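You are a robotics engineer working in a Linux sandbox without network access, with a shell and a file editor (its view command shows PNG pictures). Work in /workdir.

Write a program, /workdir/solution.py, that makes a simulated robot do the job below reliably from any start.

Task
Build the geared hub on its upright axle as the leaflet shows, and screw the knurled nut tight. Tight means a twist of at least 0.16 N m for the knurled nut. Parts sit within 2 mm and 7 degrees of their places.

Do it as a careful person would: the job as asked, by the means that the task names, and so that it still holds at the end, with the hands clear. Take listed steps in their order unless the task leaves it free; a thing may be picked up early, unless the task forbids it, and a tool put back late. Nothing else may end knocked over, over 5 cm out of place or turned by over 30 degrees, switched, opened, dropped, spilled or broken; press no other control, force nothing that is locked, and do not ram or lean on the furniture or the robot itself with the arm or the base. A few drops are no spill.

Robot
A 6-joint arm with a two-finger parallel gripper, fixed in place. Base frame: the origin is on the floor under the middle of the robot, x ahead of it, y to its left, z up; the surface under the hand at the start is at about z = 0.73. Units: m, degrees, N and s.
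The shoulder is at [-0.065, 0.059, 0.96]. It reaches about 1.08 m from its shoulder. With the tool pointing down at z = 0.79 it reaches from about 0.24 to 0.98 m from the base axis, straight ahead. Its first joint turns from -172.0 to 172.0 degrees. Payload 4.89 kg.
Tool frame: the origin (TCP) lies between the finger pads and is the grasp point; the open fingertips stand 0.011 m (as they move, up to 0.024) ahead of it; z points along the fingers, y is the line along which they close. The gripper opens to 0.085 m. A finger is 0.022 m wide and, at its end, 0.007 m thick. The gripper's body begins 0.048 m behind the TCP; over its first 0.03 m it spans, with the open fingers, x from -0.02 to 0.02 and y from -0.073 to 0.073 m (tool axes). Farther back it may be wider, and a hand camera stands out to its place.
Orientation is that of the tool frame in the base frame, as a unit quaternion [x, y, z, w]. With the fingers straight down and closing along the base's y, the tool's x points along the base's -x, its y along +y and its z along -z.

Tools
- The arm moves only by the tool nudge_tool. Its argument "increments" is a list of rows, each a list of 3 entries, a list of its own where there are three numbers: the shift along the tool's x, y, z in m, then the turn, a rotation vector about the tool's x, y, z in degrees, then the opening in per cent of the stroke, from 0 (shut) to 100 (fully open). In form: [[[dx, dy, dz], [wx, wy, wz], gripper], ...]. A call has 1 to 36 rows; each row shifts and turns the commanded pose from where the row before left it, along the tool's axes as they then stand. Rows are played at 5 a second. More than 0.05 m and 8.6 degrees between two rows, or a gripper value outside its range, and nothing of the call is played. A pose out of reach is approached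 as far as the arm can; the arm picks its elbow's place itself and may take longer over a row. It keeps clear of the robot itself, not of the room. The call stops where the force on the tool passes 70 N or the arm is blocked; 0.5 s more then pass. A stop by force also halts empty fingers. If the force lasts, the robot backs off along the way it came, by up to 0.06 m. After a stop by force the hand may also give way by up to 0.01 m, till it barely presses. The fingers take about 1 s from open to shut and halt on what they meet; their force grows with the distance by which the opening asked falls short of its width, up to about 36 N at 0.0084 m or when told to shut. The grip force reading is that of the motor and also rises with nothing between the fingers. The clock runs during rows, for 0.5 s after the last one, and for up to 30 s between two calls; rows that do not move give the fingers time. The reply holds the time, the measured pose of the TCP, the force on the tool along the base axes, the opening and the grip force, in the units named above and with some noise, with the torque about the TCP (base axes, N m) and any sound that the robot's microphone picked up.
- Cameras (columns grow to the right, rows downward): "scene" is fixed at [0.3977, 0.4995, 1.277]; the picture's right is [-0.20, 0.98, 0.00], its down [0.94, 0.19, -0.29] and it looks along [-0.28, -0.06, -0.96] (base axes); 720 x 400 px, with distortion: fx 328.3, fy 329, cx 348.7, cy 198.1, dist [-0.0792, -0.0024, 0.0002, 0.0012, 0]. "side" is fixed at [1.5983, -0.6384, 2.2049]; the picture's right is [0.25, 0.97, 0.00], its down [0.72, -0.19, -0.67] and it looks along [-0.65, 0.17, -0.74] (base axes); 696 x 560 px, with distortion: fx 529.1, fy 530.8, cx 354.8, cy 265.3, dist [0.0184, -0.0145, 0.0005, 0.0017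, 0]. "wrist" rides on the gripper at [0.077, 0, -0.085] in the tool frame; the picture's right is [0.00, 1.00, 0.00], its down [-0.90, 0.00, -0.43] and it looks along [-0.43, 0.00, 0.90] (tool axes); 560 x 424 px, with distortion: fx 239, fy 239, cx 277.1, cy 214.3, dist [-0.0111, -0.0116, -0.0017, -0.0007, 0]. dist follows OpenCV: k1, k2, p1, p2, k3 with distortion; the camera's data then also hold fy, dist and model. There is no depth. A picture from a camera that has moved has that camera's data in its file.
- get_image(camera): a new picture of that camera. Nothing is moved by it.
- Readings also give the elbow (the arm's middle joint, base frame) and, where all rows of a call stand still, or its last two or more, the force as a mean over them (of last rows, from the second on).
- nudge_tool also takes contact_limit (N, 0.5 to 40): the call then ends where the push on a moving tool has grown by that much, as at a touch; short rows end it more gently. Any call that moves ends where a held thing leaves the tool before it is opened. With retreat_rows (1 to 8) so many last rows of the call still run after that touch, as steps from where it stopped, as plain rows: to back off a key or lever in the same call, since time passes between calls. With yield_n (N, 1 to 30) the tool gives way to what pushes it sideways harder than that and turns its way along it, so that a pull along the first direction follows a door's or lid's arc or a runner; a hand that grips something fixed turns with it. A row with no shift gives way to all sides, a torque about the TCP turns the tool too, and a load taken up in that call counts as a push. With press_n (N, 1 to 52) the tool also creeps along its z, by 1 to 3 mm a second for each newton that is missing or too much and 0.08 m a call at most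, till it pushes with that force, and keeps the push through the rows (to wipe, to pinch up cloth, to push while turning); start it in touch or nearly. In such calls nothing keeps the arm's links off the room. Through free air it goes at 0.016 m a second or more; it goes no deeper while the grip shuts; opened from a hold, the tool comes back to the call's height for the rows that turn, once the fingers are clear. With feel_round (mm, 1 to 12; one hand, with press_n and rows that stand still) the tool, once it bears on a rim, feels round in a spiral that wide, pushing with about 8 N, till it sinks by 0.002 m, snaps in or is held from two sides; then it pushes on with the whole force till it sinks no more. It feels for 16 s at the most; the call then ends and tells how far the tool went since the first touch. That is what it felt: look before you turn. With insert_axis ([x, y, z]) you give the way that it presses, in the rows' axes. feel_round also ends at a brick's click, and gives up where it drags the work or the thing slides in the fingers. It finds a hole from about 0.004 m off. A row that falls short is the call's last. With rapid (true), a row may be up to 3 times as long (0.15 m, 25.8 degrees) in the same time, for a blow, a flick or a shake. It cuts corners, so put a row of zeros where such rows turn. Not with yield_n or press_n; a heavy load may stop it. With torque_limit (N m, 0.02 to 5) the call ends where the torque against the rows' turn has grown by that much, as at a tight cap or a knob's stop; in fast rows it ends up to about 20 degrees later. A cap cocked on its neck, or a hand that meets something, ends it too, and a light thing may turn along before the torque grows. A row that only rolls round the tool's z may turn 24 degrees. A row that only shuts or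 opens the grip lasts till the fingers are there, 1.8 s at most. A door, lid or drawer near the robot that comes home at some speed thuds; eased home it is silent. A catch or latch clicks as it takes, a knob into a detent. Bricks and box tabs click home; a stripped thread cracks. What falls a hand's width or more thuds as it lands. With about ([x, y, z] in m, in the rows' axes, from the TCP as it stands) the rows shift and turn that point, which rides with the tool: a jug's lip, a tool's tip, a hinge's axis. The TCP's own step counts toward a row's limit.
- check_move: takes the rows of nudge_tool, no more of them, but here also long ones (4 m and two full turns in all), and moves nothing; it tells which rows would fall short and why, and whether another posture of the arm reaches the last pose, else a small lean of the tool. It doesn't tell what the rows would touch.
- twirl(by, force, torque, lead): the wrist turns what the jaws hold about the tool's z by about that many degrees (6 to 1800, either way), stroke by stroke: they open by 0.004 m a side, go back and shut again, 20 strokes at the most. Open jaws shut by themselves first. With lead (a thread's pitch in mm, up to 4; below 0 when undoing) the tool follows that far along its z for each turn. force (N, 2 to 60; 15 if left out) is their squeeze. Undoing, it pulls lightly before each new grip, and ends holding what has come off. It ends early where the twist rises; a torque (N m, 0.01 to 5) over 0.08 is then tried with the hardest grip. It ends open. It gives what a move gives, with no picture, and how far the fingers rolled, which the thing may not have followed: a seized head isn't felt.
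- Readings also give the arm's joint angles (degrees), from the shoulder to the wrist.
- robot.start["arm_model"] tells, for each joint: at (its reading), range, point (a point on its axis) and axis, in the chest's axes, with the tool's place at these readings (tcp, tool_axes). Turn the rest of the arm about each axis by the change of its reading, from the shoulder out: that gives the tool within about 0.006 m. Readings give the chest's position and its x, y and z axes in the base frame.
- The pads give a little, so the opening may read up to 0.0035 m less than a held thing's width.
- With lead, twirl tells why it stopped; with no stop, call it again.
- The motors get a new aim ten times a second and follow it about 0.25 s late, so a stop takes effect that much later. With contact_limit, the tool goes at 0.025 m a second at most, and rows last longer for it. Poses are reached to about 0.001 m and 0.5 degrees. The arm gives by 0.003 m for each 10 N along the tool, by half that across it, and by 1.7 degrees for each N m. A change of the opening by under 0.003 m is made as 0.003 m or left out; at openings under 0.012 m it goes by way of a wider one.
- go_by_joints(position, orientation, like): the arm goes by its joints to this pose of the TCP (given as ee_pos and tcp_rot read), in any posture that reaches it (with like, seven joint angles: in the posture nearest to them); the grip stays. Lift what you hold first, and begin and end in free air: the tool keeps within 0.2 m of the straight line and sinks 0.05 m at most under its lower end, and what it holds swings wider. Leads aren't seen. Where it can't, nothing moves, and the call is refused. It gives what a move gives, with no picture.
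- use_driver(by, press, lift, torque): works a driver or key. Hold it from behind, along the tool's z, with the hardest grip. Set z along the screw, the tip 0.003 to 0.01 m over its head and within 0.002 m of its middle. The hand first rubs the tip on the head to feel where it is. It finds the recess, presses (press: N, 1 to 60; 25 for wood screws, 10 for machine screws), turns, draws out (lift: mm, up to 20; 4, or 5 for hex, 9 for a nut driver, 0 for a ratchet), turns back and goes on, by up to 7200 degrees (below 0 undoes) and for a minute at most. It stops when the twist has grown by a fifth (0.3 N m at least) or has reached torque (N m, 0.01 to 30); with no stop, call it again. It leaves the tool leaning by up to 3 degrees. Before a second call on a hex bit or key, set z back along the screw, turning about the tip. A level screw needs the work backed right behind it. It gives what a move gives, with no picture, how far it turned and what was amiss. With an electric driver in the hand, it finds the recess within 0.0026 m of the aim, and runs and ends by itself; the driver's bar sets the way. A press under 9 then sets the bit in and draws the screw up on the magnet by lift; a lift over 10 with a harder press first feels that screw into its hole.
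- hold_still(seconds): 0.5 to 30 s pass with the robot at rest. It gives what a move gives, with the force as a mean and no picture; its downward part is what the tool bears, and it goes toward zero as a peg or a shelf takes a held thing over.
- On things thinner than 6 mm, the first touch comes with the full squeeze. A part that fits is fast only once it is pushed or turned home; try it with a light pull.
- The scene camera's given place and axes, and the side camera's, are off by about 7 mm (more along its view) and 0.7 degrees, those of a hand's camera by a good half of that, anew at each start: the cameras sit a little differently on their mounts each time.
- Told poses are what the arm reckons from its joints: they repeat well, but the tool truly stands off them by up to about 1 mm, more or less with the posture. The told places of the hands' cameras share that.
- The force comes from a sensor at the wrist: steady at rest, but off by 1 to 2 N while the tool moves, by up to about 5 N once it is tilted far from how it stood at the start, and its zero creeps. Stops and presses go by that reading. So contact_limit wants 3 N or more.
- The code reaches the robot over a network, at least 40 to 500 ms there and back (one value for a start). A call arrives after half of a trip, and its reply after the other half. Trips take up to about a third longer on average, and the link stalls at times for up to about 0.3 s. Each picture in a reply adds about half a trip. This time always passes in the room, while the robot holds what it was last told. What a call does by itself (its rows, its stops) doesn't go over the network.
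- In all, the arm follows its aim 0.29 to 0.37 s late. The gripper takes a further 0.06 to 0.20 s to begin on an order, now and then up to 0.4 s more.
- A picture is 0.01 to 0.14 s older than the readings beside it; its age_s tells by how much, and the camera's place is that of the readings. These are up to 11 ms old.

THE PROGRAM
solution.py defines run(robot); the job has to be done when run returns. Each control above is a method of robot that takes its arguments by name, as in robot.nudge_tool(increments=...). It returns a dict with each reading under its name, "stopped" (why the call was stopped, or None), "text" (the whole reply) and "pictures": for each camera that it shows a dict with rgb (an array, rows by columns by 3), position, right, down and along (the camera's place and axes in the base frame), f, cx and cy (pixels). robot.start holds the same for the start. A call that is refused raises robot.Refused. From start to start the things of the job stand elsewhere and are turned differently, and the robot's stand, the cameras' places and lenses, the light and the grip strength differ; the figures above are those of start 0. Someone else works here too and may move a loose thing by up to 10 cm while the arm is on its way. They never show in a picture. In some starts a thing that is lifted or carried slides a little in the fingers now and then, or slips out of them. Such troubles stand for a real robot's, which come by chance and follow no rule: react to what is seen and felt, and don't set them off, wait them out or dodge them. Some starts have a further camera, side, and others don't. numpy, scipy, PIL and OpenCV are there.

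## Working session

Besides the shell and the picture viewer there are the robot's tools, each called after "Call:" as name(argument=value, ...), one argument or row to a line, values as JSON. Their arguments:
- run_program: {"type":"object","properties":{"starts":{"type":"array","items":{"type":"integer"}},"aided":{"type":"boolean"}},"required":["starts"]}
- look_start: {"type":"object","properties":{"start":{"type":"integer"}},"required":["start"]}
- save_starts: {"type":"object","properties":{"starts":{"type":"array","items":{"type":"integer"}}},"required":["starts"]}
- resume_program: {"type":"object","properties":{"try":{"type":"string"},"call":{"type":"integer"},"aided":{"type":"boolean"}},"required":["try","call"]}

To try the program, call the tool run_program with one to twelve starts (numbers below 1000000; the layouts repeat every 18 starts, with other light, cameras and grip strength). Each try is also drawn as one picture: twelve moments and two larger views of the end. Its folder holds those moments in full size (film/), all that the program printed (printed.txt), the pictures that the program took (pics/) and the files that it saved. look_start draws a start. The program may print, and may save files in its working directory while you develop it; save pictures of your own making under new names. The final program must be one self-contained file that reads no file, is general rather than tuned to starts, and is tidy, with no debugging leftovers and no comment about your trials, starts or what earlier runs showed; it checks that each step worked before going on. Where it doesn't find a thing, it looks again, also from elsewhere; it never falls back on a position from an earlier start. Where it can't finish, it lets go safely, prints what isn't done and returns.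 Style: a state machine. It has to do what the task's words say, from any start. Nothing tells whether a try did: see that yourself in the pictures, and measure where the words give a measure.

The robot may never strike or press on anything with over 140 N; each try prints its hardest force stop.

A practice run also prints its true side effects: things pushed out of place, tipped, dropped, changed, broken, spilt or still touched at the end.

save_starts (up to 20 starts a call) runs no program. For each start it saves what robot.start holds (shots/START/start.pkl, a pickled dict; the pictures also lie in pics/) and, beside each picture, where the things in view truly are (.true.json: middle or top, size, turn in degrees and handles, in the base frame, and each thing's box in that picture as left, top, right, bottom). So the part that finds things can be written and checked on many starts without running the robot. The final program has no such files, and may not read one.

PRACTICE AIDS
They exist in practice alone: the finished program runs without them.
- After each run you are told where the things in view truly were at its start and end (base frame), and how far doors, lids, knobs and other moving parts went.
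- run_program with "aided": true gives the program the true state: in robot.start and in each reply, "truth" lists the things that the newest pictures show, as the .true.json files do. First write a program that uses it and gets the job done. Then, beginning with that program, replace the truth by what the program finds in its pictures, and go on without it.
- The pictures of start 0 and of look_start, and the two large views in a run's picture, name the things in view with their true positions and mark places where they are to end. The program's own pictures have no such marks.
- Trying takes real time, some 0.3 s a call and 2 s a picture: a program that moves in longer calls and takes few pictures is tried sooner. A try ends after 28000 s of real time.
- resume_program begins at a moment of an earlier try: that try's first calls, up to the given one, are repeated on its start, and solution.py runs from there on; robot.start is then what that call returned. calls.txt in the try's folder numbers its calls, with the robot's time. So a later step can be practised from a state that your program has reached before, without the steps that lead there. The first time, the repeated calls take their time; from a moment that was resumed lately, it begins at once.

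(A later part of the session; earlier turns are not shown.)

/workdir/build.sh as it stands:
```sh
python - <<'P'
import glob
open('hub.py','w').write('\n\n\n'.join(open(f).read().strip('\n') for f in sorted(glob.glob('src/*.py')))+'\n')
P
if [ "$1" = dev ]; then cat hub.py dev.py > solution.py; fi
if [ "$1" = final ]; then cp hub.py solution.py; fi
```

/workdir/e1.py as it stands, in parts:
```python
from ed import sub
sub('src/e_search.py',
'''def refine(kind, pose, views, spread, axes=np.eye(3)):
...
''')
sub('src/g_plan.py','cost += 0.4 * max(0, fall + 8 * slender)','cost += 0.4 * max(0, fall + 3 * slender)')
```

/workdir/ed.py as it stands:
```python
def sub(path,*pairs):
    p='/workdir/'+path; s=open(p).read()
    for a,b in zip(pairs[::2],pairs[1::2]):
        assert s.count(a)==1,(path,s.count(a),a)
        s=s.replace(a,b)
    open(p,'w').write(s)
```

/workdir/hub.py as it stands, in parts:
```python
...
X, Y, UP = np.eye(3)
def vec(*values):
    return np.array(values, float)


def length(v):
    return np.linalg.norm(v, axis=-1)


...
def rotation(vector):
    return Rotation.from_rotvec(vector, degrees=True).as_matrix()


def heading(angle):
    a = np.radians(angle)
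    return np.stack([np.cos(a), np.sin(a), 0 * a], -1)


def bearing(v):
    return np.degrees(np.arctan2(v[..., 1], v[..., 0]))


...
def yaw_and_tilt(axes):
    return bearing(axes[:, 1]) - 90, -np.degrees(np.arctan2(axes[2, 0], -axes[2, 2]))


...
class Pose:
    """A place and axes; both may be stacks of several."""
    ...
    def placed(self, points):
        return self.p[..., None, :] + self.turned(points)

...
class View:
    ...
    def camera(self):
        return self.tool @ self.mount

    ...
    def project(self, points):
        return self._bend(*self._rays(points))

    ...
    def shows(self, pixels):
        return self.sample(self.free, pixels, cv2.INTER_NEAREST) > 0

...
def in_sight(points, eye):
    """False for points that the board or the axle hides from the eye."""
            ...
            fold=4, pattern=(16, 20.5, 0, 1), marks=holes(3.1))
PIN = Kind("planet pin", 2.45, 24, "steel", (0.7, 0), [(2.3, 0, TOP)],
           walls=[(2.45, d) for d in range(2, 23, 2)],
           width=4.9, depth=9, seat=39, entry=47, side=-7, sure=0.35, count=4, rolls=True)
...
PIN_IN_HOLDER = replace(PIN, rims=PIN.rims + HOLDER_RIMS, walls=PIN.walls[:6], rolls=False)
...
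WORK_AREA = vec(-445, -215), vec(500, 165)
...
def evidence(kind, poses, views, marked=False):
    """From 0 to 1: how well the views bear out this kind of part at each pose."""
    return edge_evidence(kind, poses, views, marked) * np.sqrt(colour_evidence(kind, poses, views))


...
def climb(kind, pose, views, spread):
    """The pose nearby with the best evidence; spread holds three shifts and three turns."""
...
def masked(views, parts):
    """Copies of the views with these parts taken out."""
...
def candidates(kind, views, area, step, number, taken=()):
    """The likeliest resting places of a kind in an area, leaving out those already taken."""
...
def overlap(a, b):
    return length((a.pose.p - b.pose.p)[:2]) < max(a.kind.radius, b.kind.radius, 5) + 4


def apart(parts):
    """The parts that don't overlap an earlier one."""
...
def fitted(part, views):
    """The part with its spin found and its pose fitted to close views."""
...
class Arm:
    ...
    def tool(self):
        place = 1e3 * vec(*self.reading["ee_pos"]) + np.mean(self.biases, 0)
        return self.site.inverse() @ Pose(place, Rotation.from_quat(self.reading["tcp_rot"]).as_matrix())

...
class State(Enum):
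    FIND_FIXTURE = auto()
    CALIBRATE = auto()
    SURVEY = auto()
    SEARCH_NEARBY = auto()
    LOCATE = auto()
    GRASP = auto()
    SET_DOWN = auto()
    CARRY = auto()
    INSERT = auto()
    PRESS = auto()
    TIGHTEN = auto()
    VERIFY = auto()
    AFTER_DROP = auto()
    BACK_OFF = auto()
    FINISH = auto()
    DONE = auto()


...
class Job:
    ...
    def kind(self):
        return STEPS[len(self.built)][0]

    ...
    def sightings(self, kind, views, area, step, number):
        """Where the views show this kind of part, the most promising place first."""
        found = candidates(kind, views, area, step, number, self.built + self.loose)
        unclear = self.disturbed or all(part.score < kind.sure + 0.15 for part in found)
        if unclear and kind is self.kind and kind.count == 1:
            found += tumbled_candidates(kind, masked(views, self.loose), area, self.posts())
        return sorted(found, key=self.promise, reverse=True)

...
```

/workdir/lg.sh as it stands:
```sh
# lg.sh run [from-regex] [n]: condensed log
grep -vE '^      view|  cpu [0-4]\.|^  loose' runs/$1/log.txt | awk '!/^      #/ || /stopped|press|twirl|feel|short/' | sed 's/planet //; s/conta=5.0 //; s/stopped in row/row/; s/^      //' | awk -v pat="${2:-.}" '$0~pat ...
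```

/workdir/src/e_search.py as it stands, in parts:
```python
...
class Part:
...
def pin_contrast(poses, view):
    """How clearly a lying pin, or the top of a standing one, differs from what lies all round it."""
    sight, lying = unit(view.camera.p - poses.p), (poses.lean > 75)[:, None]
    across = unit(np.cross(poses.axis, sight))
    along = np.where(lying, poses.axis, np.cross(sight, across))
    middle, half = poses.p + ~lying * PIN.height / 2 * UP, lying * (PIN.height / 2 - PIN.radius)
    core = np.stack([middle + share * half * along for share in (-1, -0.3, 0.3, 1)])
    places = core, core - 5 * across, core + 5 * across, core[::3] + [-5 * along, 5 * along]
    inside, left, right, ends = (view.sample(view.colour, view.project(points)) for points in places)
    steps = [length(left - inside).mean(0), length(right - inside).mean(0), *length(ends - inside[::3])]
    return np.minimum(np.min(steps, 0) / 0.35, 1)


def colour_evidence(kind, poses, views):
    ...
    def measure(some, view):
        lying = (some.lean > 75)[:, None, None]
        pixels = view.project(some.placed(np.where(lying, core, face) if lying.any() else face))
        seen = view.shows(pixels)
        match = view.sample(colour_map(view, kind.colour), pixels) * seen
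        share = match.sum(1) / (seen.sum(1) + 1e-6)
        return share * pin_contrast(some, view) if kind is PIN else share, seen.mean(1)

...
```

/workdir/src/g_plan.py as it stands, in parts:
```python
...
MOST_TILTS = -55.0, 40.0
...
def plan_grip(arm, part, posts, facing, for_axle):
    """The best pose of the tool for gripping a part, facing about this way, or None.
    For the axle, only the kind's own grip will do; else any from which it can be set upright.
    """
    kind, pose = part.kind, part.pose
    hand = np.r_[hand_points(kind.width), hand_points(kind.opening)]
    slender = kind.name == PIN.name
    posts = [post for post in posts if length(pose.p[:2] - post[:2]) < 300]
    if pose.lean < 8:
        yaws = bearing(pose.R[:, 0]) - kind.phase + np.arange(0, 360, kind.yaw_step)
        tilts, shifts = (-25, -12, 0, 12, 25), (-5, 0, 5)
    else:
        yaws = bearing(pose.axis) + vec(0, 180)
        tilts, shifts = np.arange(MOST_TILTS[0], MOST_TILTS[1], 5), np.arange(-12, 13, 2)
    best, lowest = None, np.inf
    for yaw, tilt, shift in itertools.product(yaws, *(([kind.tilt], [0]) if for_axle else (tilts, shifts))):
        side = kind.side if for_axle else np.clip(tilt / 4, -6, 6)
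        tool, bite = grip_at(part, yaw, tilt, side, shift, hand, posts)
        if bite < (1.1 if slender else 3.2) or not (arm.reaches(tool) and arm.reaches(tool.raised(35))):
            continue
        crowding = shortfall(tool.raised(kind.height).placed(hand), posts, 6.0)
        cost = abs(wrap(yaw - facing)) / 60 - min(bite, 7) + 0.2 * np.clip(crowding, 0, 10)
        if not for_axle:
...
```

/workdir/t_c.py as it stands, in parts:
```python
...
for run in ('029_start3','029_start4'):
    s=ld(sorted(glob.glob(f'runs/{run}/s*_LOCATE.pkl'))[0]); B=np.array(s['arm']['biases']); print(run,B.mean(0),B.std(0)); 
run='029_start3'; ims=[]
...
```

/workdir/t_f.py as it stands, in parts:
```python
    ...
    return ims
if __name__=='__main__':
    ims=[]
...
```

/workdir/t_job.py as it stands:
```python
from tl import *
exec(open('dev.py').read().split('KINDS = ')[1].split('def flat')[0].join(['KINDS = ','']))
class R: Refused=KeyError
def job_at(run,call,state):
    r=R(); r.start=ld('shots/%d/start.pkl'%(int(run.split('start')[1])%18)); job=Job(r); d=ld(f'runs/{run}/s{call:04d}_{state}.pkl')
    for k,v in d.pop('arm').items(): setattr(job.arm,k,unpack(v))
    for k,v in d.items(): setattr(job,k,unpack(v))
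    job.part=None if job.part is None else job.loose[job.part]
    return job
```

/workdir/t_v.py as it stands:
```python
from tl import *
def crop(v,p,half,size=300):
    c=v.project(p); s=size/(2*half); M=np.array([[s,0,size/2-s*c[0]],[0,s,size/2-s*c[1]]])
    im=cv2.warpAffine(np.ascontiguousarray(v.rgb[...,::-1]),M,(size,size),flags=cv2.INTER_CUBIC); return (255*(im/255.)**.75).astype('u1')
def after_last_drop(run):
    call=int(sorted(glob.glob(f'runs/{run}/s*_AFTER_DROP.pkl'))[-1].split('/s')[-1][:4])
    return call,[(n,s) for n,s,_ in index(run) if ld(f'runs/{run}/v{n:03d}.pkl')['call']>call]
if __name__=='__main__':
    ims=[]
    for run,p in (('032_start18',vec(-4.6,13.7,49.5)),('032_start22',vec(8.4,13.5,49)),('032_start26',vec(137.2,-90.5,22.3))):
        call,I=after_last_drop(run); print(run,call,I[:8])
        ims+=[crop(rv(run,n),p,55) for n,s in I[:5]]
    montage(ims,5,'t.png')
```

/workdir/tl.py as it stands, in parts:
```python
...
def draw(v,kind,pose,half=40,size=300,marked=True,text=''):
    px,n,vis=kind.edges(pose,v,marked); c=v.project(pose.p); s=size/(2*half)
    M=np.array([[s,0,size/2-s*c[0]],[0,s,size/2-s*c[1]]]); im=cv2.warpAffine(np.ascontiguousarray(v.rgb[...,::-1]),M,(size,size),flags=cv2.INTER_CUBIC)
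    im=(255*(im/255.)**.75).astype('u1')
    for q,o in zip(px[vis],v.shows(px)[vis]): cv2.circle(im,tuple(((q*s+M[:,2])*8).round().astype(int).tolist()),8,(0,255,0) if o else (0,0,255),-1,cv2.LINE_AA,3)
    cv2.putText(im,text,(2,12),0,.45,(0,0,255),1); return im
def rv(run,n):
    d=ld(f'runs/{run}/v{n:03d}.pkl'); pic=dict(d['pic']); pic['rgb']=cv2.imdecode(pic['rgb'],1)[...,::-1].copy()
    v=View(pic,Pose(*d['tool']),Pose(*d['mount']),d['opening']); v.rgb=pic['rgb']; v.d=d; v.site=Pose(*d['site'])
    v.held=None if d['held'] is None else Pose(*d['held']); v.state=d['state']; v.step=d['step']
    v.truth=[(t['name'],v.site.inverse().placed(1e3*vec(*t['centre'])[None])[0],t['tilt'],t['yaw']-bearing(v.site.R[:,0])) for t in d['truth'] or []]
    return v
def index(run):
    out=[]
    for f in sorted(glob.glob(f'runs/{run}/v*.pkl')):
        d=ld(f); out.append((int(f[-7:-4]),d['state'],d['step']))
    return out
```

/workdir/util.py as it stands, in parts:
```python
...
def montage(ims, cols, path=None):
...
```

```bash
cd /workdir && export OMP_NUM_THREADS=1 OPENBLAS_NUM_THREADS=1 && sh build.sh && cat > t_pb.py <<'E'
from t_job import *
def events(pat,name='planet pin',state='SEARCH_NEARBY',n=4):
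    for rd in sorted(glob.glob(f'runs/{pat}*')):
        run=rd[5:]; meta=[(int(f[-7:-4]),)+(lambda d:(d['call'],d['state']))(ld(f)) for f in sorted(glob.glob(rd+'/v*.pkl'))]
        last=None
        for f in sorted(glob.glob(rd+f'/s*_{state}.pkl')):
            call=int(f.split('/s')[-1][:4]); job=job_at(run,call,state)
            if job.kind.name!=name: continue
            ns=[m[0] for m in meta if m[1]>call and m[2]==state][:n]
            yield run,call,job,ns,[m[0] for m in meta if m[2]=='SURVEY'][:12]
def strays(job,views):
    T={}
    for v in views:
        for nm,p,tilt,yaw in v.truth:
            if nm==job.kind.name and all(length((p-o.pose.p)[:2])>4 for o in job.built+job.loose if o.kind.name==nm): T[tuple(np.round(p))]=(p,tilt)
    return list(T.values())
if __name__=='__main__':
    out=[]
    for run,call,job,ns,first in events('038'):
        views=[rv(run,n) for n in ns]; S=strays(job,views)
        area=np.clip(job.last_seen[:2]+vec(-150,150)[:,None],*WORK_AREA)
        job.visits[State.AFTER_DROP]=1
        F=apart(job.sightings(PIN,views,area,2.0,3))
        def hit(f): return any(length((f.pose.p-p)[:2])<6 for p,_ in S)
        print(run[4:],call,'true',[(np.round(p).astype(int).tolist(),round(t)) for p,t in S],'|',' '.join('%s%.2f%s'%('*' if hit(f) else '',f.score,'' if hit(f) else str(np.round(f.pose.p).astype(int).tolist()).replace(' ','')) for f in F[:4]),flush=True)
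E
time python t_pb.py > p.out; cut -c1-220 p.out
```

```text
start200 191 true [([98, -57, 2], 90)] | *0.59 0.20[16,-161,2]
start200 222 true [([203, -119, 2], 90)] | *0.55 0.21[11,-154,2]
start200 255 true [([100, -58, 2], 90)] | 0.62[-30,48,25] *0.56 0.36[-41,49,15] 0.31[-51,61,2]
start200 292 true [([112, -115, 12], 0), ([100, -58, 2], 90)] | *0.70 *0.69
start200 384 true [([56, -110, 12], 180)] | *0.65
start200 415 true [([116, -80, 12], 0)] | *0.60 0.24[15,-162,2]
start200 446 true [([105, -57, 2], 90)] | *0.53 0.27[19,23,25]
start200 505 true [([119, -15, 2], 90)] | *0.62 0.17[-52,143,-10]
start200 570 true [([85, -8, 2], 90)] | *0.41
start200 635 true [([18, -72, 2], 90)] | *0.68
start200 657 true [([18, -72, 2], 90)] | 0.66[-47,30,15] *0.55 0.17[-55,24,15]
start200 731 true [([85, -8, 2], 90)] | *0.56 0.19[-30,145,-10]
start200 749 true [([85, -8, 2], 90)] | *0.53
start200 807 true [([-15, -112, 12], 0)] | *0.70
start200 879 true [([-15, -112, 12], 0), ([56, -110, 12], 180), ([85, -8, 2], 90)] | *0.80 *0.66 0.28[30,-165,2] 0.20[9,-157,2]
start200 984 true [([85, -8, 2], 90)] | 0.29[344,-177,-10] 0.19[309,-179,-10]
start200 1002 true [([85, -8, 2], 90)] | 0.50[341,-182,-10] 0.33[352,-175,-10] 0.28[311,-177,-10]
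start200 1068 true [([85, -8, 2], 90)] | *0.53
start200 1086 true [([85, -8, 2], 90)] | *0.54
start200 1152 true [([56, -110, 12], 180), ([85, -8, 2], 90)] | *0.75
start200 1170 true [([85, -8, 2], 90)] | 
start200 1230 true [([85, -8, 2], 90)] | 0.32[315,-186,-10] 0.17[305,-178,-10]
start200 1248 true [([85, -8, 2], 90)] | 
start201 179 true [([150, -65, 2], 90)] | *0.59 0.17[19,-168,2]
start201 243 true [([170, -88, 2], 90)] | *0.66 0.29[-40,48,15] 0.24[8,-156,2]
start201 341 true [([164, -81, 12], 0)] | *0.65 0.26[9,-155,2] 0.23[14,-163,2] 0.15[34,-157,2]
start201 372 true [([134, -60, 12], 0)] | 0.77[-25,30,25] *0.75 0.22[14,-163,2]
start201 437 true [([30, 8, 26], 180)] | *0.62
start201 455 true [([30, 8, 26], 180)] | *0.48
start201 554 true [([30, 8, 26], 180)] | *0.57
start201 572 true [([30, 8, 26], 180)] | *0.48
start201 632 true [([30, 8, 26], 180)] | 0.19[289,142,-10]
start201 686 true [([30, 8, 26], 180)] | 
start201 740 true [([30, 8, 26], 180)] | *0.49
start201 758 true [([30, 8, 26], 180)] | *0.56 0.21[-78,143,-10]
start201 776 true [([30, 8, 26], 180)] | *0.50
start201 794 true [([30, 8, 26], 180)] | *0.51
start202 215 true [([242, -122, 3], 90)] | *0.47 0.21[9,-156,2] 0.20[16,-166,2]
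start202 252 true [([30, -93, 3], 90)] | *0.58 0.21[15,-162,2]
start202 317 true [([-12, -34, 17], 90)] | *0.53 0.21[16,-162,2]
start202 348 true [([165, -80, 13], 0)] | *0.73 0.35[19,23,25] 0.21[14,-163,2]
start202 385 true [([101, -62, 3], 90)] | *0.61 0.19[16,-162,2]
start202 422 true [([14, -81, 3], 90), ([101, -62, 3], 90)] | *0.58 *0.55 0.20[15,-162,2]
start202 487 true [([36, -16, 17], 90), ([101, -62, 3], 90)] | *0.55 *0.45 0.26[-29,-150,12] 0.21[15,-162,2]
start202 552 true [([31, -5, 17], 90), ([25, -32, 17], 90)] | *0.73 *0.64 0.21[16,-162,2]
start202 570 true [([31, -5, 17], 90), ([25, -32, 17], 90)] | *0.68 *0.61
start202 657 true [([31, -5, 17], 90), ([66, -122, 3], 90)] | *0.61 *0.62 0.31[-36,20,25] 0.21[-33,-166,2]
start202 675 true [([-12, -34, 17], 90), ([31, -5, 17], 90), ([66, -122, 3], 90)] | *0.81 *0.50 *0.49
start202 740 true [([-12, -34, 17], 90), ([31, -5, 17], 90), ([66, -122, 3], 90), ([155, -27, 3], 90)] | *0.62 *0.58 *0.56 0.31[16,25,25]
start202 860 true [([-12, -34, 17], 90), ([31, -5, 17], 90), ([45, -76, 13], 180)] | *0.72 *0.65 *0.61 0.32[-26,-153,12]
start202 878 true [([-12, -34, 17], 90), ([31, -5, 17], 90), ([45, -76, 13], 180)] | *0.72 *0.68 *0.59
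start202 983 true [([31, -5, 17], 90)] | *0.60
start202 1001 true [([31, -5, 17], 90)] | *0.64
start202 1067 true [([31, -5, 17], 90)] | *0.60
start202 1085 true [([31, -5, 17], 90)] | *0.60
start202 1151 true [([-12, -34, 17], 90), ([31, -5, 17], 90)] | *0.54 0.29[8,-157,2] 0.27[2,-28,15]
start202 1169 true [([-12, -34, 17], 90), ([31, -5, 17], 90)] | *0.77 *0.51
start202 1235 true [([31, -5, 17], 90)] | *0.63
start202 1253 true [([-12, -34, 17], 90)] | *0.45
start203 217 true [([106, -36, 2], 90)] | *0.60 0.21[15,-162,2]
start203 248 true [([174, -125, 12], 0)] | *0.53 0.24[14,-163,2]
start203 346 true [([72, -32, 16], 90)] | *0.49
start203 377 true [([149, -79, 12], 0)] | 0.83[-21,32,25] *0.61 0.34[19,23,25] 0.25[14,-162,2]
start203 414 true [([34, -20, 16], 90)] | *0.56
start203 447 true [([93, -19, 2], 90)] | 0.66[-27,23,25] *0.56 0.25[15,-162,2]
start203 512 true [([93, -19, 2], 90), ([182, -38, 12], 180)] | *0.73 *0.57
start203 571 true [([167, -36, 2], 90)] | *0.43 0.24[14,-162,2]
start203 604 true [([251, -110, 2], 90)] | *0.54
start203 663 true [([129, -23, 12], 180)] | *0.60
start203 714 true [([149, -79, 12], 0)] | *0.66 0.19[10,-154,2]
start203 732 true [([182, -38, 12], 180)] | *0.62
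start203 817 true [([60, -6, 16], 90)] | *0.44
start203 915 true [([49, -23, 16], 90)] | *0.56
start203 937 true [([49, -23, 16], 90)] | *0.54 0.25[14,-162,2]
start203 1004 true [([-12, 1, 55], 25)] | 
start203 1094 true [([-12, 1, 55], 25)] | 0.34[123,-175,-10]
start203 1112 true [([-12, 1, 55], 25)] | 0.33[119,-178,-10] 0.24[81,-177,-10] 0.23[16,-165,2]
start203 1130 true [([-12, 1, 55], 25)] | 0.23[-51,-54,12] 0.16[124,-179,-10]
start203 1148 true [([-12, 1, 55], 25)] | 
start204 192 true [([106, -65, 12], 0)] | *0.77 0.28[-6,-165,2] 0.15[-18,-166,2]
start204 229 true [([4, -38, 16], 90)] | *0.65 0.28[-6,-165,2]
start204 247 true [([4, -38, 16], 90)] | *0.54 0.27[-6,-165,2] 0.19[18,-163,2]
start204 311 true [([80, -65, 2], 90)] | *0.46 0.41[3,-26,15] 0.18[20,-165,2]
start204 362 true [([4, -38, 16], 90)] | *0.58 0.25[-6,-165,2]
start204 395 true [([81, -84, 2], 90), ([4, -38, 16], 90)] | 0.81[-24,45,25] *0.77 0.66[-43,60,2] 0.65[-30,56,12]
start204 508 true [([-100, -24, 2], 90)] | 0.64[115,160,-10] *0.60
start204 526 true [([-100, -24, 2], 90)] | 
start204 586 true [([-100, -24, 2], 90)] | *0.56 0.20[3,-167,2]
start204 604 true [([-100, -24, 2], 90)] | *0.54
start204 670 true [([4, -38, 16], 90), ([-100, -24, 2], 90)] | 0.49[97,-183,-10] *0.59 0.24[134,-177,-10]
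start204 688 true [([4, -38, 16], 90), ([-100, -24, 2], 90)] | *0.57 0.21[-181,-216,-10] 0.19[8,-163,2]
start204 754 true [([-100, -24, 2], 90), ([4, -38, 16], 90)] | 
start204 772 true [([-100, -24, 2], 90), ([4, -38, 16], 90)] | *0.82 0.32[131,-178,-10] 0.28[95,-185,-10]
start205 223 true [([103, -38, 2], 90)] | *0.52
start205 254 true [([107, -57, 2], 90)] | *0.70
start205 272 true [([107, -57, 2], 90)] | 0.59[-31,40,15] *0.47 0.30[21,22,25]
start205 315 true [([29, -13, 26], 0), ([107, -57, 2], 90)] | *0.60 *0.44
start205 333 true [([29, -13, 26], 0)] | *0.61
start205 451 true [([29, -13, 26], 0), ([150, -34, 2], 90)] | 0.70[-32,13,25] *0.56 *0.52
start205 469 true [([150, -34, 2], 90)] | 0.41[8,28,15]
start205 535 true [([29, -13, 26], 0)] | *0.56
start205 594 true [([181, -21, 12], 180)] | *0.54
start205 645 true [([29, -13, 26], 0)] | *0.55
start205 663 true [([29, -13, 26], 0)] | *0.61
start205 723 true [([29, -13, 26], 0)] | *0.67
start205 741 true [([29, -13, 26], 0)] | *0.63
start205 801 true [([29, -13, 26], 0)] | 
start205 819 true [([29, -13, 26], 0)] | 
start205 879 true [([29, -13, 26], 0)] | 0.46[19,-20,15]
start205 897 true [([29, -13, 26], 0)] | 
start207 218 true [([237, -128, 8], 119)] | 
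start207 255 true [([58, -15, 16], 90), ([237, -128, 8], 119)] | 0.37[17,-20,15] *0.35
start207 292 true [([43, -60, 2], 90), ([58, -15, 16], 90), ([237, -128, 8], 119)] | *0.50 *0.38 0.23[2,140,-10]
start207 351 true [([-31, -98, 12], 0), ([58, -15, 16], 90), ([237, -128, 8], 119)] | *0.74 0.39[50,-20,25] 0.20[26,-168,2]
start207 388 true [([-21, -82, 2], 90), ([58, -15, 16], 90), ([237, -128, 8], 119)] | *0.58 *0.35
start207 447 true [([-13, -86, 2], 90), ([58, -15, 16], 90), ([242, -125, 2], 90)] | *0.64 0.42[50,-19,25] 0.30[-83,-203,-10]
start207 506 true [([-24, -79, 12], 180), ([58, -15, 16], 90), ([242, -125, 2], 90)] | *0.71 *0.49 0.33[21,-164,2] 0.24[-5,-165,2]
start207 524 true [([58, -15, 16], 90), ([242, -125, 2], 90)] | *0.39 0.30[-5,-166,2] 0.21[9,-166,2]
start207 583 true [([111, -5, 2], 90), ([242, -125, 2], 90)] | *0.47 0.29[22,-150,12]
start207 642 true [([90, -12, 12], 180), ([242, -125, 2], 90)] | *0.48
start207 679 true [([44, 29, 16], 90), ([242, -125, 2], 90)] | *0.66
start207 738 true [([80, -9, 12], 1), ([242, -125, 2], 90)] | *0.52
start207 789 true [([-24, -79, 12], 180), ([242, -125, 2], 90)] | *0.53 0.31[27,-155,2] 0.26[25,-168,2]
start207 807 true [([242, -125, 2], 90)] | 0.28[-27,-177,-10]
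start207 873 true [([-24, -79, 12], 180), ([242, -125, 2], 90)] | *0.56 0.42[-127,-217,-10] 0.22[-22,-175,-10]
start207 891 true [([-24, -79, 12], 180), ([242, -125, 2], 90)] | *0.72 0.26[-78,-189,-10] 0.23[-154,-177,-10]
start207 957 true [([-24, -79, 12], 180), ([242, -125, 2], 90)] | *0.52
start207 975 true [([-24, -79, 12], 180), ([242, -125, 2], 90)] | *0.55 0.28[-129,-216,-10] 0.22[-146,-180,-10] 0.19[17,-176,-10]
start207 1041 true [([-24, -79, 12], 180), ([242, -125, 2], 90)] | *0.62 0.29[-130,-216,-10] 0.24[9,-179,-10]
start207 1059 true [([242, -125, 2], 90)] | 0.28[-92,-212,-10] 0.26[-153,-177,-10]
real	1m0.201s
user	0m59.317s
sys	0m0.413s
```

```bash
cd /workdir && for r in "038_start200 call.570 34" "038_start207 call.506 26" "038_start204 call.508 26" "038_start207 call.255 20"; do set -- $r; echo "== $1"; sh lg.sh $1 "SEARCH_NEARBY.*$2" $3 170; done
```

```text
== 038_start200
SEARCH_NEARBY step 3 pin call 570
  all [([0, -17, 51], 0), ([105, -57, 2], 90), ([85, -8, 2], 90), ([56, -110, 12], 180)]
  truth TRUE [0.2, -17.5, 51.3] tilt 0 yaw 3
LOCATE step 3 pin call 582
  located pin [105.69, -55.99, 2.41] lean 90.0 spin -5.1 score 0.52 way 85 from stand [] TRUE [105.3, -57.1, 2.3] tilt 90 yaw -8
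GRASP step 3 pin call 588
  climb [-1.25, -0.2, 0.87] score 0.37 TRUE [105.3, -57.1, 2.3] tilt 90 yaw -8
#597 t870 r1 conta=3.5 [104.79, -70.93, 26.09] [84.8, 35.0] w13.3 F [1.4, -2.1, 3.3] Mz 0.15 row 1: TOUCH
  held [1.39, 0.0, 28.06] level tilt -55.0
SET_DOWN step 3 pin call 600
LOCATE step 3 pin call 608
  located pin [-15.36, -109.72, 12.01] lean 0.0 spin 0.0 score 0.52 way 1 from stand [] TRUE [-15.5, -111.5, 12.3] tilt 180 yaw 39
GRASP step 3 pin call 616
  climb [0.26, -0.63, -0.0] score 0.51 TRUE [-15.5, -111.5, 12.3] tilt 180 yaw 39
  held [-7.13, 0.0, 26.31] level tilt 0.2
CARRY step 3 pin call 626
RESULT ok pin {'AFTER_': 1, 'VERIFY': 1, 'SEARCH': 1, 'LOCATE': 2, 'GRASP': 2, 'SET_DO': 1, 'CARRY': 1}
  forced drop in row 11 of 15
AFTER_DROP step 3 pin call 627
  dropped at [23.94, 1.08, 162.69]
VERIFY step 3 pin call 629
  over pin [17.34, 1.23, 49.23] lean 3.9 spin -0.0 score 0.14 off [0.88, 1.03, -1.77] TRUE [0.2, -17.5, 51.3] tilt 0 yaw 3
SEARCH_NEARBY step 3 pin call 635
  all [([0, -17, 51], 0), ([18, -72, 2], 90), ([85, -8, 2], 90), ([56, -110, 12], 180)]
  truth TRUE [0.2, -17.5, 51.3] tilt 0 yaw 3
LOCATE step 3 pin call 647
  located pin [18.81, -70.75, 2.31] lean 90.0 spin 10.4 score 0.53 way -80 from stand [] TRUE [18.4, -72.4, 2.3] tilt 90 yaw 10
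GRASP step 3 pin call 653
  climb [-3.79, -0.24, 2.67] score 0.41 TRUE [18.4, -72.4, 2.3] tilt 90 yaw 10
SEARCH_NEARBY step 3 pin call 657
  all [([0, -17, 51], 0), ([18, -72, 2], 90), ([85, -8, 2], 90), ([56, -110, 12], 180)]
  truth TRUE [18.4, -72.4, 2.3] tilt 90 yaw 10
LOCATE step 3 pin call 671
LOCATE step 3 pin call 677
== 038_start207
SEARCH_NEARBY step 3 pin call 506
  all [([-24, -79, 12], 180), ([58, -15, 16], 90), ([242, -125, 2], 90), ([0, -15, 51], 0)]
  truth TRUE [-0.3, -15.2, 50.9] tilt 0 yaw 1
LOCATE step 3 pin call 518
SEARCH_NEARBY step 3 pin call 524
  all [([-24, -79, 12], 180), ([58, -15, 16], 90), ([242, -125, 2], 90), ([0, -15, 51], 0)]
  truth TRUE [-0.3, -15.2, 50.9] tilt 0 yaw 1
LOCATE step 3 pin call 536
  located pin [58.39, -14.4, 15.48] lean 90.0 spin -62.6 score 0.60 way 27 from stand [] TRUE [57.7, -15.2, 15.9] tilt 90 yaw 122
GRASP step 3 pin call 542
  climb [-0.04, -1.2, -0.05] score 0.49 TRUE [57.7, -15.2, 15.9] tilt 90 yaw 122
#551 t797 r1 conta=3.5 [74.79, -5.66, 36.09] [27.5, -55.4] w12.8 F [-0.2, -2.5, 1.8] Mz -0.12 row 1: TOUCH
  held [-6.39, 0.0, 27.0] level tilt 34.7
SET_DOWN step 3 pin call 554
LOCATE step 3 pin call 562
  located pin [134.78, -19.87, 11.99] lean 0.0 spin 0.0 score 0.66 way -10 from stand [] TRUE [134.8, -20.1, 11.9] tilt 0 yaw 72
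GRASP step 3 pin call 570
  climb [0.42, -0.56, -0.0] score 0.27 TRUE [134.8, -20.1, 11.9] tilt 0 yaw 72
  held [-7.45, 0.0, 26.21] level tilt 0.1
CARRY step 3 pin call 580
RESULT ok pin {'AFTER_': 1, 'SEARCH': 2, 'LOCATE': 3, 'GRASP': 2, 'SET_DO': 1, 'CARRY': 1}
  forced drop in row 6 of 15
AFTER_DROP step 3 pin call 581
  dropped at [69.56, -10.05, 121.49]
SEARCH_NEARBY step 3 pin call 583
  all [([-24, -79, 12], 180), ([111, -5, 2], 90), ([242, -125, 2], 90), ([0, -15, 51], 0)]
== 038_start204
SEARCH_NEARBY step 4 pin call 508
  all [([-100, -24, 2], 90), ([17, 1, 51], 0), ([4, -38, 16], 90), ([1, -15, 51], 0)]
  truth TRUE [16.6, 0.8, 51.0] tilt 0 yaw 91
LOCATE step 4 pin call 520
  located pin [101.85, 163.18, -9.57] lean 90.0 spin -87.7 score 0.45 way 2 from stand [] 
GRASP step 4 pin call 526
SEARCH_NEARBY step 4 pin call 526
  all [([-100, -24, 2], 90), ([17, 1, 51], 0), ([4, -38, 16], 90), ([1, -15, 51], 0)]
  truth TRUE [16.6, 0.8, 51.0] tilt 0 yaw 91
LOCATE step 4 pin call 538
  located pin [3.3, -39.32, 15.51] lean 90.0 spin -45.6 score 0.61 way 44 from stand [] TRUE [3.6, -38.1, 16.0] tilt 90 yaw -49
GRASP step 4 pin call 544
LOCATE step 4 pin call 544
SURVEY step 4 pin call 544
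  cpu 17.0
LOCATE step 4 pin call 580
  located pin [-102.95, -24.71, 2.49] lean 90.0 spin -37.7 score 0.74 way 52 from stand [] TRUE [-100.4, -23.9, 2.0] tilt 90 yaw -28
GRASP step 4 pin call 586
SEARCH_NEARBY step 4 pin call 586
  all [([-100, -24, 2], 90), ([4, -38, 16], 90), ([1, -15, 51], 0)]
  truth TRUE [-100.4, -23.9, 2.0] tilt 90 yaw -28
LOCATE step 4 pin call 598
  located pin [-102.21, -23.54, 2.5] lean 90.0 spin -34.3 score 0.56 way 56 from stand [] TRUE [-100.4, -23.9, 2.0] tilt 90 yaw -28
GRASP step 4 pin call 604
SEARCH_NEARBY step 4 pin call 604
  all [([-100, -24, 2], 90), ([17, 1, 51], 0), ([4, -38, 16], 90), ([1, -15, 51], 0)]
== 038_start207
SEARCH_NEARBY step 3 pin call 255
  all [([125, -125, 12], 0), ([58, -15, 16], 90), ([0, -15, 51], 0)]
  truth TRUE [-0.3, -15.2, 50.9] tilt 0 yaw 1
LOCATE step 3 pin call 267
  located pin [125.31, -124.92, 11.86] lean 0.0 spin -0.0 score 0.48 way 172 from stand [] TRUE [124.9, -124.8, 11.9] tilt 0 yaw 0
GRASP step 3 pin call 273
  climb [0.19, 0.29, -0.0] score 0.38 TRUE [124.9, -124.8, 11.9] tilt 0 yaw 0
  held [-7.36, 0.0, 27.23] level tilt -0.1
CARRY step 3 pin call 283
RESULT ok pin {'AFTER_': 1, 'VERIFY': 1, 'SEARCH': 1, 'LOCATE': 1, 'GRASP': 1, 'CARRY': 1}
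  forced drop in row 10 of 15
AFTER_DROP step 3 pin call 284
  dropped at [31.71, -10.82, 164.21]
VERIFY step 3 pin call 286
  over pin [17.2, -0.0, 48.41] lean 3.8 spin 0.0 score 0.11 off [0.98, -0.29, -2.59] TRUE [-0.3, -15.2, 50.9] tilt 0 yaw 1
SEARCH_NEARBY step 3 pin call 292
  all [([43, -60, 2], 90), ([58, -15, 16], 90), ([0, -15, 51], 0)]
  truth TRUE [-0.3, -15.2, 50.9] tilt 0 yaw 1
LOCATE step 3 pin call 304
  located pin [44.16, -60.53, 2.44] lean 90.0 spin -48.5 score 0.60 way 42 from stand [] TRUE [42.9, -59.8, 1.9] tilt 90 yaw -48
```

```bash
cd /workdir && export OMP_NUM_THREADS=1 OPENBLAS_NUM_THREADS=1 && cat > t_pl.py <<'E'
from t_pb import *
from t_v import crop
ims=[]
for run,call,job,ns,first in events('038',state='LOCATE',n=2):
    G=[p for p in job.loose if p.kind.name==PIN.name]
    if not G or len(ns)<2: continue
    views=[rv(run,n) for n in ns]
    if views[0].d['call']>call+8: continue
    T=[(p,t) for v in views for nm,p,t,y in v.truth if nm==PIN.name]
    g=min(G,key=lambda g:length(g.pose.p-views[0].tool.placed(vec([0,0,55]))[0]))
    if g.kind is not PIN or not T: continue
    p,t=min(T,key=lambda x:length(x[0]-g.pose.p))
    job.loose.remove(g); job.visits[State.AFTER_DROP]=1
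    F=job.sightings(PIN,views,(g.pose.p-14,g.pose.p+14),1.0,2)
    real=length(p-g.pose.p)<14
    ok=bool(F) and F[0].score>=.35
    e=length((fitted(F[0],views).pose.p-p)[:2]) if ok else -1
    if ok!=real or e>2.5:
        print(run[4:],call,ns,'guess',g.pose.p.round(),'%.2f'%g.score,'true',p.round(),t,'err %.1f'%e,[(f.pose.p.round().tolist(),round(f.pose.lean),round(f.score,2)) for f in F[:2]],flush=True)
        if real: ims+=[crop(v,p,40,200) for v in views]
    else: print('.',end='')
montage(ims,8,'t.png')
E
time python t_pl.py | cut -c1-230
```

```text
........start200 517 [105, 106] guess [119. -14.   2.] 0.62 true [119. -15.   2.] 90 err 2.7 [([121.0, -13.0, 2.0], 90, np.float64(0.48))]
............start200 1014 [236, 237] guess [ 341. -182.  -10.] 0.50 true [  56. -110.   12.] 180 err 298.9 [([346.0, -180.0, -10.0], 90, np.float64(0.39)), ([355.0, -178.0, -10.0], 90, np.float64(0.32))]
.start200 1080 [258, 259] guess [86. -7.  2.] 0.53 true [85. -8.  2.] 90 err 2.9 [([85.0, -6.0, 2.0], 90, np.float64(0.45))]
.start200 1224 [306, 307] guess [ 315. -183.  -10.] 0.43 true [  56. -110.   12.] 180 err 257.6 [([304.0, -179.0, -10.0], 90, np.float64(0.39)), ([309.0, -178.0, -10.0], 90, np.float64(0.36))]
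...........start201 584 [127, 128] guess [30.  9. 25.] 0.48 true [30.  8. 26.] 180 err -1.0 []
..start201 788 [195, 196] guess [29.  9. 25.] 0.50 true [30.  8. 26.] 180 err -1.0 []
..........start202 608 [123, 124] guess [  35. -110.   12.] 1.00 true [  52. -100.    3.] 90 err 2.6 [([51.0, -101.0, 2.0], 90, np.float64(0.69))]
............start202 1013 [212, 213] guess [32. -6. 15.] 0.64 true [31. -5. 17.] 90 err -1.0 []
....start202 1103 [242, 243] guess [31. -6. 15.] 0.60 true [31. -5. 17.] 90 err -1.0 []
.....start202 1271 [298, 299] guess [31. -6. 15.] 0.63 true [31. -5. 17.] 90 err -1.0 []
...................start203 1106 [241, 242] guess [ 123. -175.  -10.] 0.34 true [16.  0. 51.] 180 err 207.1 [([116.0, -181.0, -10.0], 90, np.float64(0.52)), ([122.0, -177.0, -10.0], 90, np.float64(0.37))]
........start204 580 [138, 139] guess [-101.  -24.    2.] 0.45 true [-100.  -24.    2.] 90 err 2.6 [([-103.0, -25.0, 2.0], 90, np.float64(0.74))]
....start204 790 [208, 209] guess [ 131. -178.  -10.] 0.32 true [  4. -38.  16.] 90 err 191.1 [([128.0, -185.0, -10.0], 90, np.float64(0.47)), ([133.0, -178.0, -10.0], 90, np.float64(0.34))]
...................................
real	0m24.289s
user	0m23.830s
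sys	0m0.300s
```

```bash
cd /workdir && export OMP_NUM_THREADS=1 OPENBLAS_NUM_THREADS=1 && cat > t_pg.py <<'E'
from t_pb import *
from t_v import crop
ims=[]
for run,call,job,ns,first in events('038',state='GRASP',n=1):
    part=job.part
    if part is None or not ns or part.kind is not PIN: continue
    v=rv(run,ns[0])
    if v.d['call']>call+6: continue
    seen=climb(PIN,part.pose,[v],vec(1,1,0,0,0,0)); at=evidence(PIN,part.pose[None],[v])[0]
    d=seen.pose.p-part.pose.p; T=[p for nm,p,t,y in v.truth if nm==PIN.name and length(p-part.pose.p)<6]
    bad=length(d)>(4 if part.pose.lean>8 else 2.5) or seen.score<.175
    if bad: print(run[4:],call,part.pose.p.round(),round(part.pose.lean),'d along %.1f all %.1f'%(d@part.pose.axis,length(d)),'score %.2f at %.2f'%(seen.score,at),'real' if T else 'ghost'); ims+=[draw(v,PIN,part.pose,45,250,False)]
    else: print('%.2f'%at,end=' ')
montage(ims,6,'t.png')
E
python t_pg.py; sh lg.sh 038_start207 "LOCATE.*call.518" 3; sed -n '/LOCATE step 3 pin call 518/,+14p' runs/038_start207/log.txt | cut -c1-150;  sed -n '/SEARCH_NEARBY step 3 pin call 506/,+26p' runs/038_start207/log.txt | grep -v '#' | cut -c1-150
```

```text
0.06 0.31 0.40 0.45 0.26 0.06 0.52 -0.14 0.54 0.31 0.44 start200 653 [ 19. -71.   2.] 90 d along -4.6 all 4.6 score 0.41 at 0.17 real
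0.18 0.59 0.50 0.44 0.44 0.51 0.53 0.34 0.44 0.39 0.50 0.21 0.18 0.26 0.42 0.24 0.17 0.24 0.37 -0.00 0.49 0.14 0.33 0.25 0.32 0.22 0.19 0.52 0.33 0.20 0.51 0.62 0.42 0.36 0.18 0.54 0.30 0.44 0.45 0.26 0.52 start203 933 [ 50. -24.  16.] 90 d along -5.0 all 5.2 score 0.41 at 0.16 real
0.18 0.54 0.32 0.17 0.31 0.41 0.66 0.29 0.48 0.56 0.39 0.42 0.21 0.50 0.24 0.36 0.25 0.35 0.22 0.32 0.19 0.27 0.23 0.38 0.34 0.22 0.27 0.42 LOCATE step 3 pin call 518
SEARCH_NEARBY step 3 pin call 524
  all [([-24, -79, 12], 180), ([58, -15, 16], 90), ([242, -125, 2], 90), ([0, -15, 51], 0)]
```

```bash
cd /workdir && export OMP_NUM_THREADS=1 OPENBLAS_NUM_THREADS=1 && cat > t_ph.py <<'E'
from t_pb import *
for rd in sorted(glob.glob('runs/038*')+glob.glob('runs/034*')):
    run=rd[5:]; I=index(run); ns=[n for n,s,k in I if s=='SURVEY'][:12]
    views=[rv(run,n) for n in ns]
    f=sorted(glob.glob(rd+'/s*_LOCATE.pkl'))[0]; job=job_at(run,int(f.split('/s')[-1][:4]),'LOCATE')
    P=[p for p in job.loose if p.kind.name==PIN.name]; job.loose=[p for p in job.loose if p not in P]
    t=time.time(); A=apart(sorted(candidates(PIN_IN_HOLDER,views,WORK_AREA,2.0,6,job.loose),key=lambda p:-p.score)); t1=time.time()
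    B=apart(sorted(candidates(PIN,views,WORK_AREA,2.0,6,job.loose),key=lambda p:-p.score)); t2=time.time()
    def s(f): return '%.2f'%f.score+('*' if any(overlap(f,p) for p in P) else str(f.pose.p.round().astype(int).tolist()).replace(' ',''))
    print(run,'%.0f %.0f'%(t1-t,t2-t1),' '.join(map(s,A)),'|',' '.join(map(s,B[:7])),flush=True)
E
python t_ph.py
```

```text
034_start108 1 1 0.64* 0.60* 0.59* 0.58* | 0.43* 0.39* 0.39* 0.36* 0.30[21,-165,2]
034_start113 1 2 0.64* 0.62* 0.62* 0.62* | 0.46* 0.45* 0.37* 0.37* 0.25[-256,-180,-10] 0.25[-192,-182,-10]
034_start115 1 1 0.63* 0.63* 0.58* 0.58* | 0.46* 0.41* 0.40* 0.33*
034_start118 1 1 0.60* 0.60* 0.57* 0.56* | 0.39* 0.39* 0.35* 0.33* 0.17[376,-181,-10]
034_start119 1 1 0.64* 0.60* 0.59* 0.57* | 0.44[46,165,-10] 0.42* 0.41* 0.37* 0.32*
034_start120 1 1 0.58* 0.56* 0.55* 0.52* | 0.41* 0.38* 0.33* 0.29*
034_start121 1 1 0.61* 0.59* 0.57* 0.55* | 0.48[254,144,-10] 0.34* 0.34* 0.33* 0.31*
034_start125 1 2 0.61* 0.60* 0.59* 0.56* | 0.51[-90,151,-10] 0.41* 0.40* 0.38* 0.32* 0.31[-77,155,-10] 0.29[-83,164,-10]
038_start200 1 2 0.63* 0.60* 0.58* 0.57* | 0.43* 0.38[315,-183,-10] 0.36* 0.34*
038_start201 1 2 0.63* 0.62* 0.62* 0.60* | 0.43* 0.43* 0.35* 0.33*
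038_start202 1 1 0.61* 0.60* 0.58* 0.56* | 0.38* 0.35* 0.34* 0.32* 0.22[-281,-182,-10]
038_start203 1 1 0.62* 0.60* 0.57* 0.56* | 0.45* 0.41* 0.36* 0.36[-196,-188,-10] 0.30* 0.21[-254,-181,-10]
038_start204 1 2 0.62* 0.60* 0.58* 0.58* | 0.42* 0.42* 0.41* 0.36[-194,-188,-10] 0.33* 0.28[127,-180,-10] 0.23[23,-178,-10]
038_start205 1 1 0.62* 0.61* 0.56* 0.56* 0.26[-12,-163,12] | 0.39* 0.37* 0.37* 0.33[-9,-169,2] 0.32*
038_start207 1 2 0.61* 0.57* 0.56* 0.52* 0.35[2,-161,12] 0.34[-11,-160,12] | 0.43[-130,-217,-10] 0.40* 0.37* 0.37* 0.29*
```

```bash
cd /workdir && export OMP_NUM_THREADS=1 OPENBLAS_NUM_THREADS=1 && cat > t_pq.py <<'E'
from t_pb import *
from t_v import crop
ims=[]
for run,call,job,ns,first in events('038_start20[0134]'):
    if (run[-3:],call) not in (('200',255),('200',657),('201',372),('204',395)): continue
    views=[rv(run,n) for n in ns]; area=np.clip(job.last_seen[:2]+vec(-150,150)[:,None],*WORK_AREA)
    f=job.sightings(PIN,views,area,2.0,3)[0]; M=masked(views,job.built+job.loose)
    for v in M:
        v.rgb=(v.rgb*(0.5+0.5*v.free[...,None])).astype('u1')
        ims.append(draw(v,PIN,f.pose,50,250,False,'%.2f'%evidence(PIN,f.pose[None],[v])[0]))
montage(ims,4,'t.png')
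E
python t_pq.py
```

```text
(no output)
```

View /workdir/t.png

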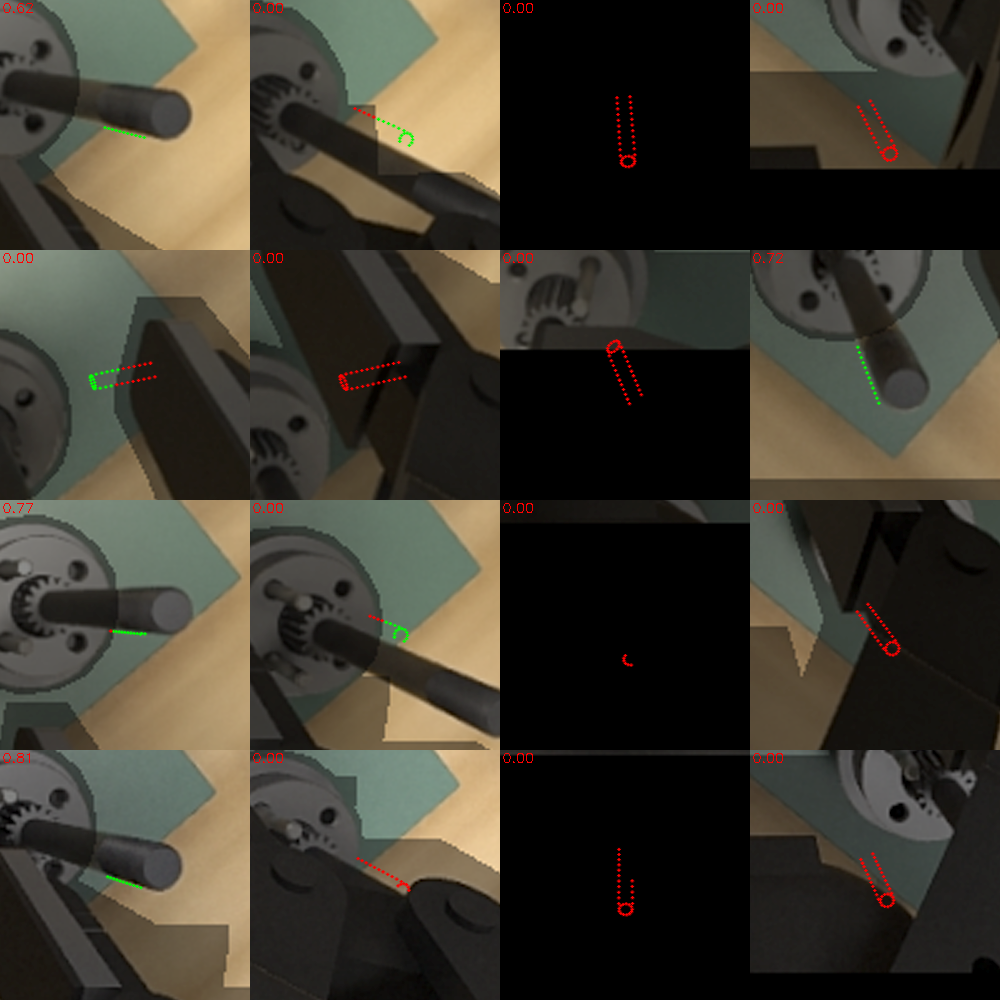

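```bash
cd /workdir && export OMP_NUM_THREADS=1 OPENBLAS_NUM_THREADS=1 && rm -rf src_bak2 && cp -r src src_bak2 && python - <<'E'
from ed import sub
sub('src/e_search.py',
'''        pixels = view.project(some.placed(np.where(lying, core, face) if lying.any() else face))
        seen = view.shows(pixels)
''','''        points = some.placed(np.where(lying, core, face) if lying.any() else face)
        pixels = view.project(points)
        seen = view.shows(pixels) & (in_sight(points, view.camera.p) if kind is PIN else True)
''')
sub('src/g_plan.py',
'''        tilts, shifts = (-25, -12, 0, 12, 25), (-5, 0, 5)
''','''        tilts, shifts = (-25, -12, 0, 12, 25), (-10, -5, 0, 5, 10) if slender else (-5, 0, 5)
''',
'''        tilts, shifts = np.arange(MOST_TILTS[0], MOST_TILTS[1], 5), np.arange(-12, 13, 2)
''','''        tilts, shifts = np.arange(*MOST_TILTS, 5), np.arange(-10, 11) * (2.0 if slender else 1.2)
''')
E
sh build.sh; cat > t_ends.py <<'E'
from t_job import *
job=job_at('033_start53',443,'GRASP'); part=job.part
ENDS=replace(PIN, radius=12, height=4.9, width=24, depth=4.2, yaw_step=180, side=0)
def cross(part): return Part(ENDS, Pose(part.pose.p, rotation((bearing(part.pose.axis)+90)*UP)))
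posts=job.posts(without=part); print(np.round(posts[:7]))
for az in (200,300):
  for r in (24,28,30,32,36,40,44):
    row=''
    for a in range(0,91,15):
        p=Part(PIN,Pose(r*heading(az)+15.45*UP, rotation(90*heading(az+a+90))))
        row+=' %s%s'%('N' if plan_grip(job.arm,p,posts,90,False) else '-','E' if plan_grip(job.arm,cross(p),posts,90,False) else '-')
    t=time.time(); g=plan_grip(job.arm,Part(PIN,Pose(r*heading(az)+25*UP)),posts,90,False)
    print(az,r,row,'standing',g and (g.p.round(1),np.round(yaw_and_tilt(g.R))),'%.1f'%(time.time()-t))
E
python t_ends.py
```

```text
[[  0.   0.   5. 115.]
 [  0.   0.   9.  57.]
 [  0.   0.  15.  33.]
 [  0.   0.  28.  47.]
 [ -0. -16.   2.  63.]
 [ 16.  -0.   2.  63.]
 [  0.  16.   2.  63.]]
200 24  N- N- -- -- -- -- -- standing None 0.2
200 28  N- N- N- -- -- -- -- standing None 0.3
200 30  N- N- N- -- -- -- -E standing None 0.3
200 32  N- N- N- N- -- -- -E standing (array([-38.7, -15.9,  52.1]), array([30.,  0.])) 0.3
200 36  N- N- N- N- -- -E -E standing (array([-38.2, -14.8,  52.1]), array([30.,  0.])) 0.3
200 40  N- N- N- N- NE -E -E standing (array([-41.1, -17.2,  52.1]), array([45.,  0.])) 0.3
200 44  N- N- N- N- NE NE NE standing (array([-41.3, -15. ,  52.1]), array([45.,  0.])) 0.4
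300 24  N- N- -- -- -- -- -- standing None 0.3
300 28  N- N- N- -- -- -- -- standing None 0.3
300 30  N- N- N- -- -- -- -E standing (array([ 20. , -34.6,  52.1]), array([-240.,    0.])) 0.3
300 32  N- N- N- N- -- -- -E standing (array([ 18.6, -37.4,  52.1]), array([-255.,    0.])) 0.3
300 36  N- N- N- N- -- -E -E standing (array([ 20.5, -35.5,  52.1]), array([-240.,    0.])) 0.3
300 40  N- N- N- N- NE -E -E standing (array([ 20. , -34.6,  52.1]), array([-240.,    0.])) 0.3
300 44  N- N- N- N- NE NE NE standing (array([ 22. , -38.1,  52.1]), array([-255.,    0.])) 0.4
```

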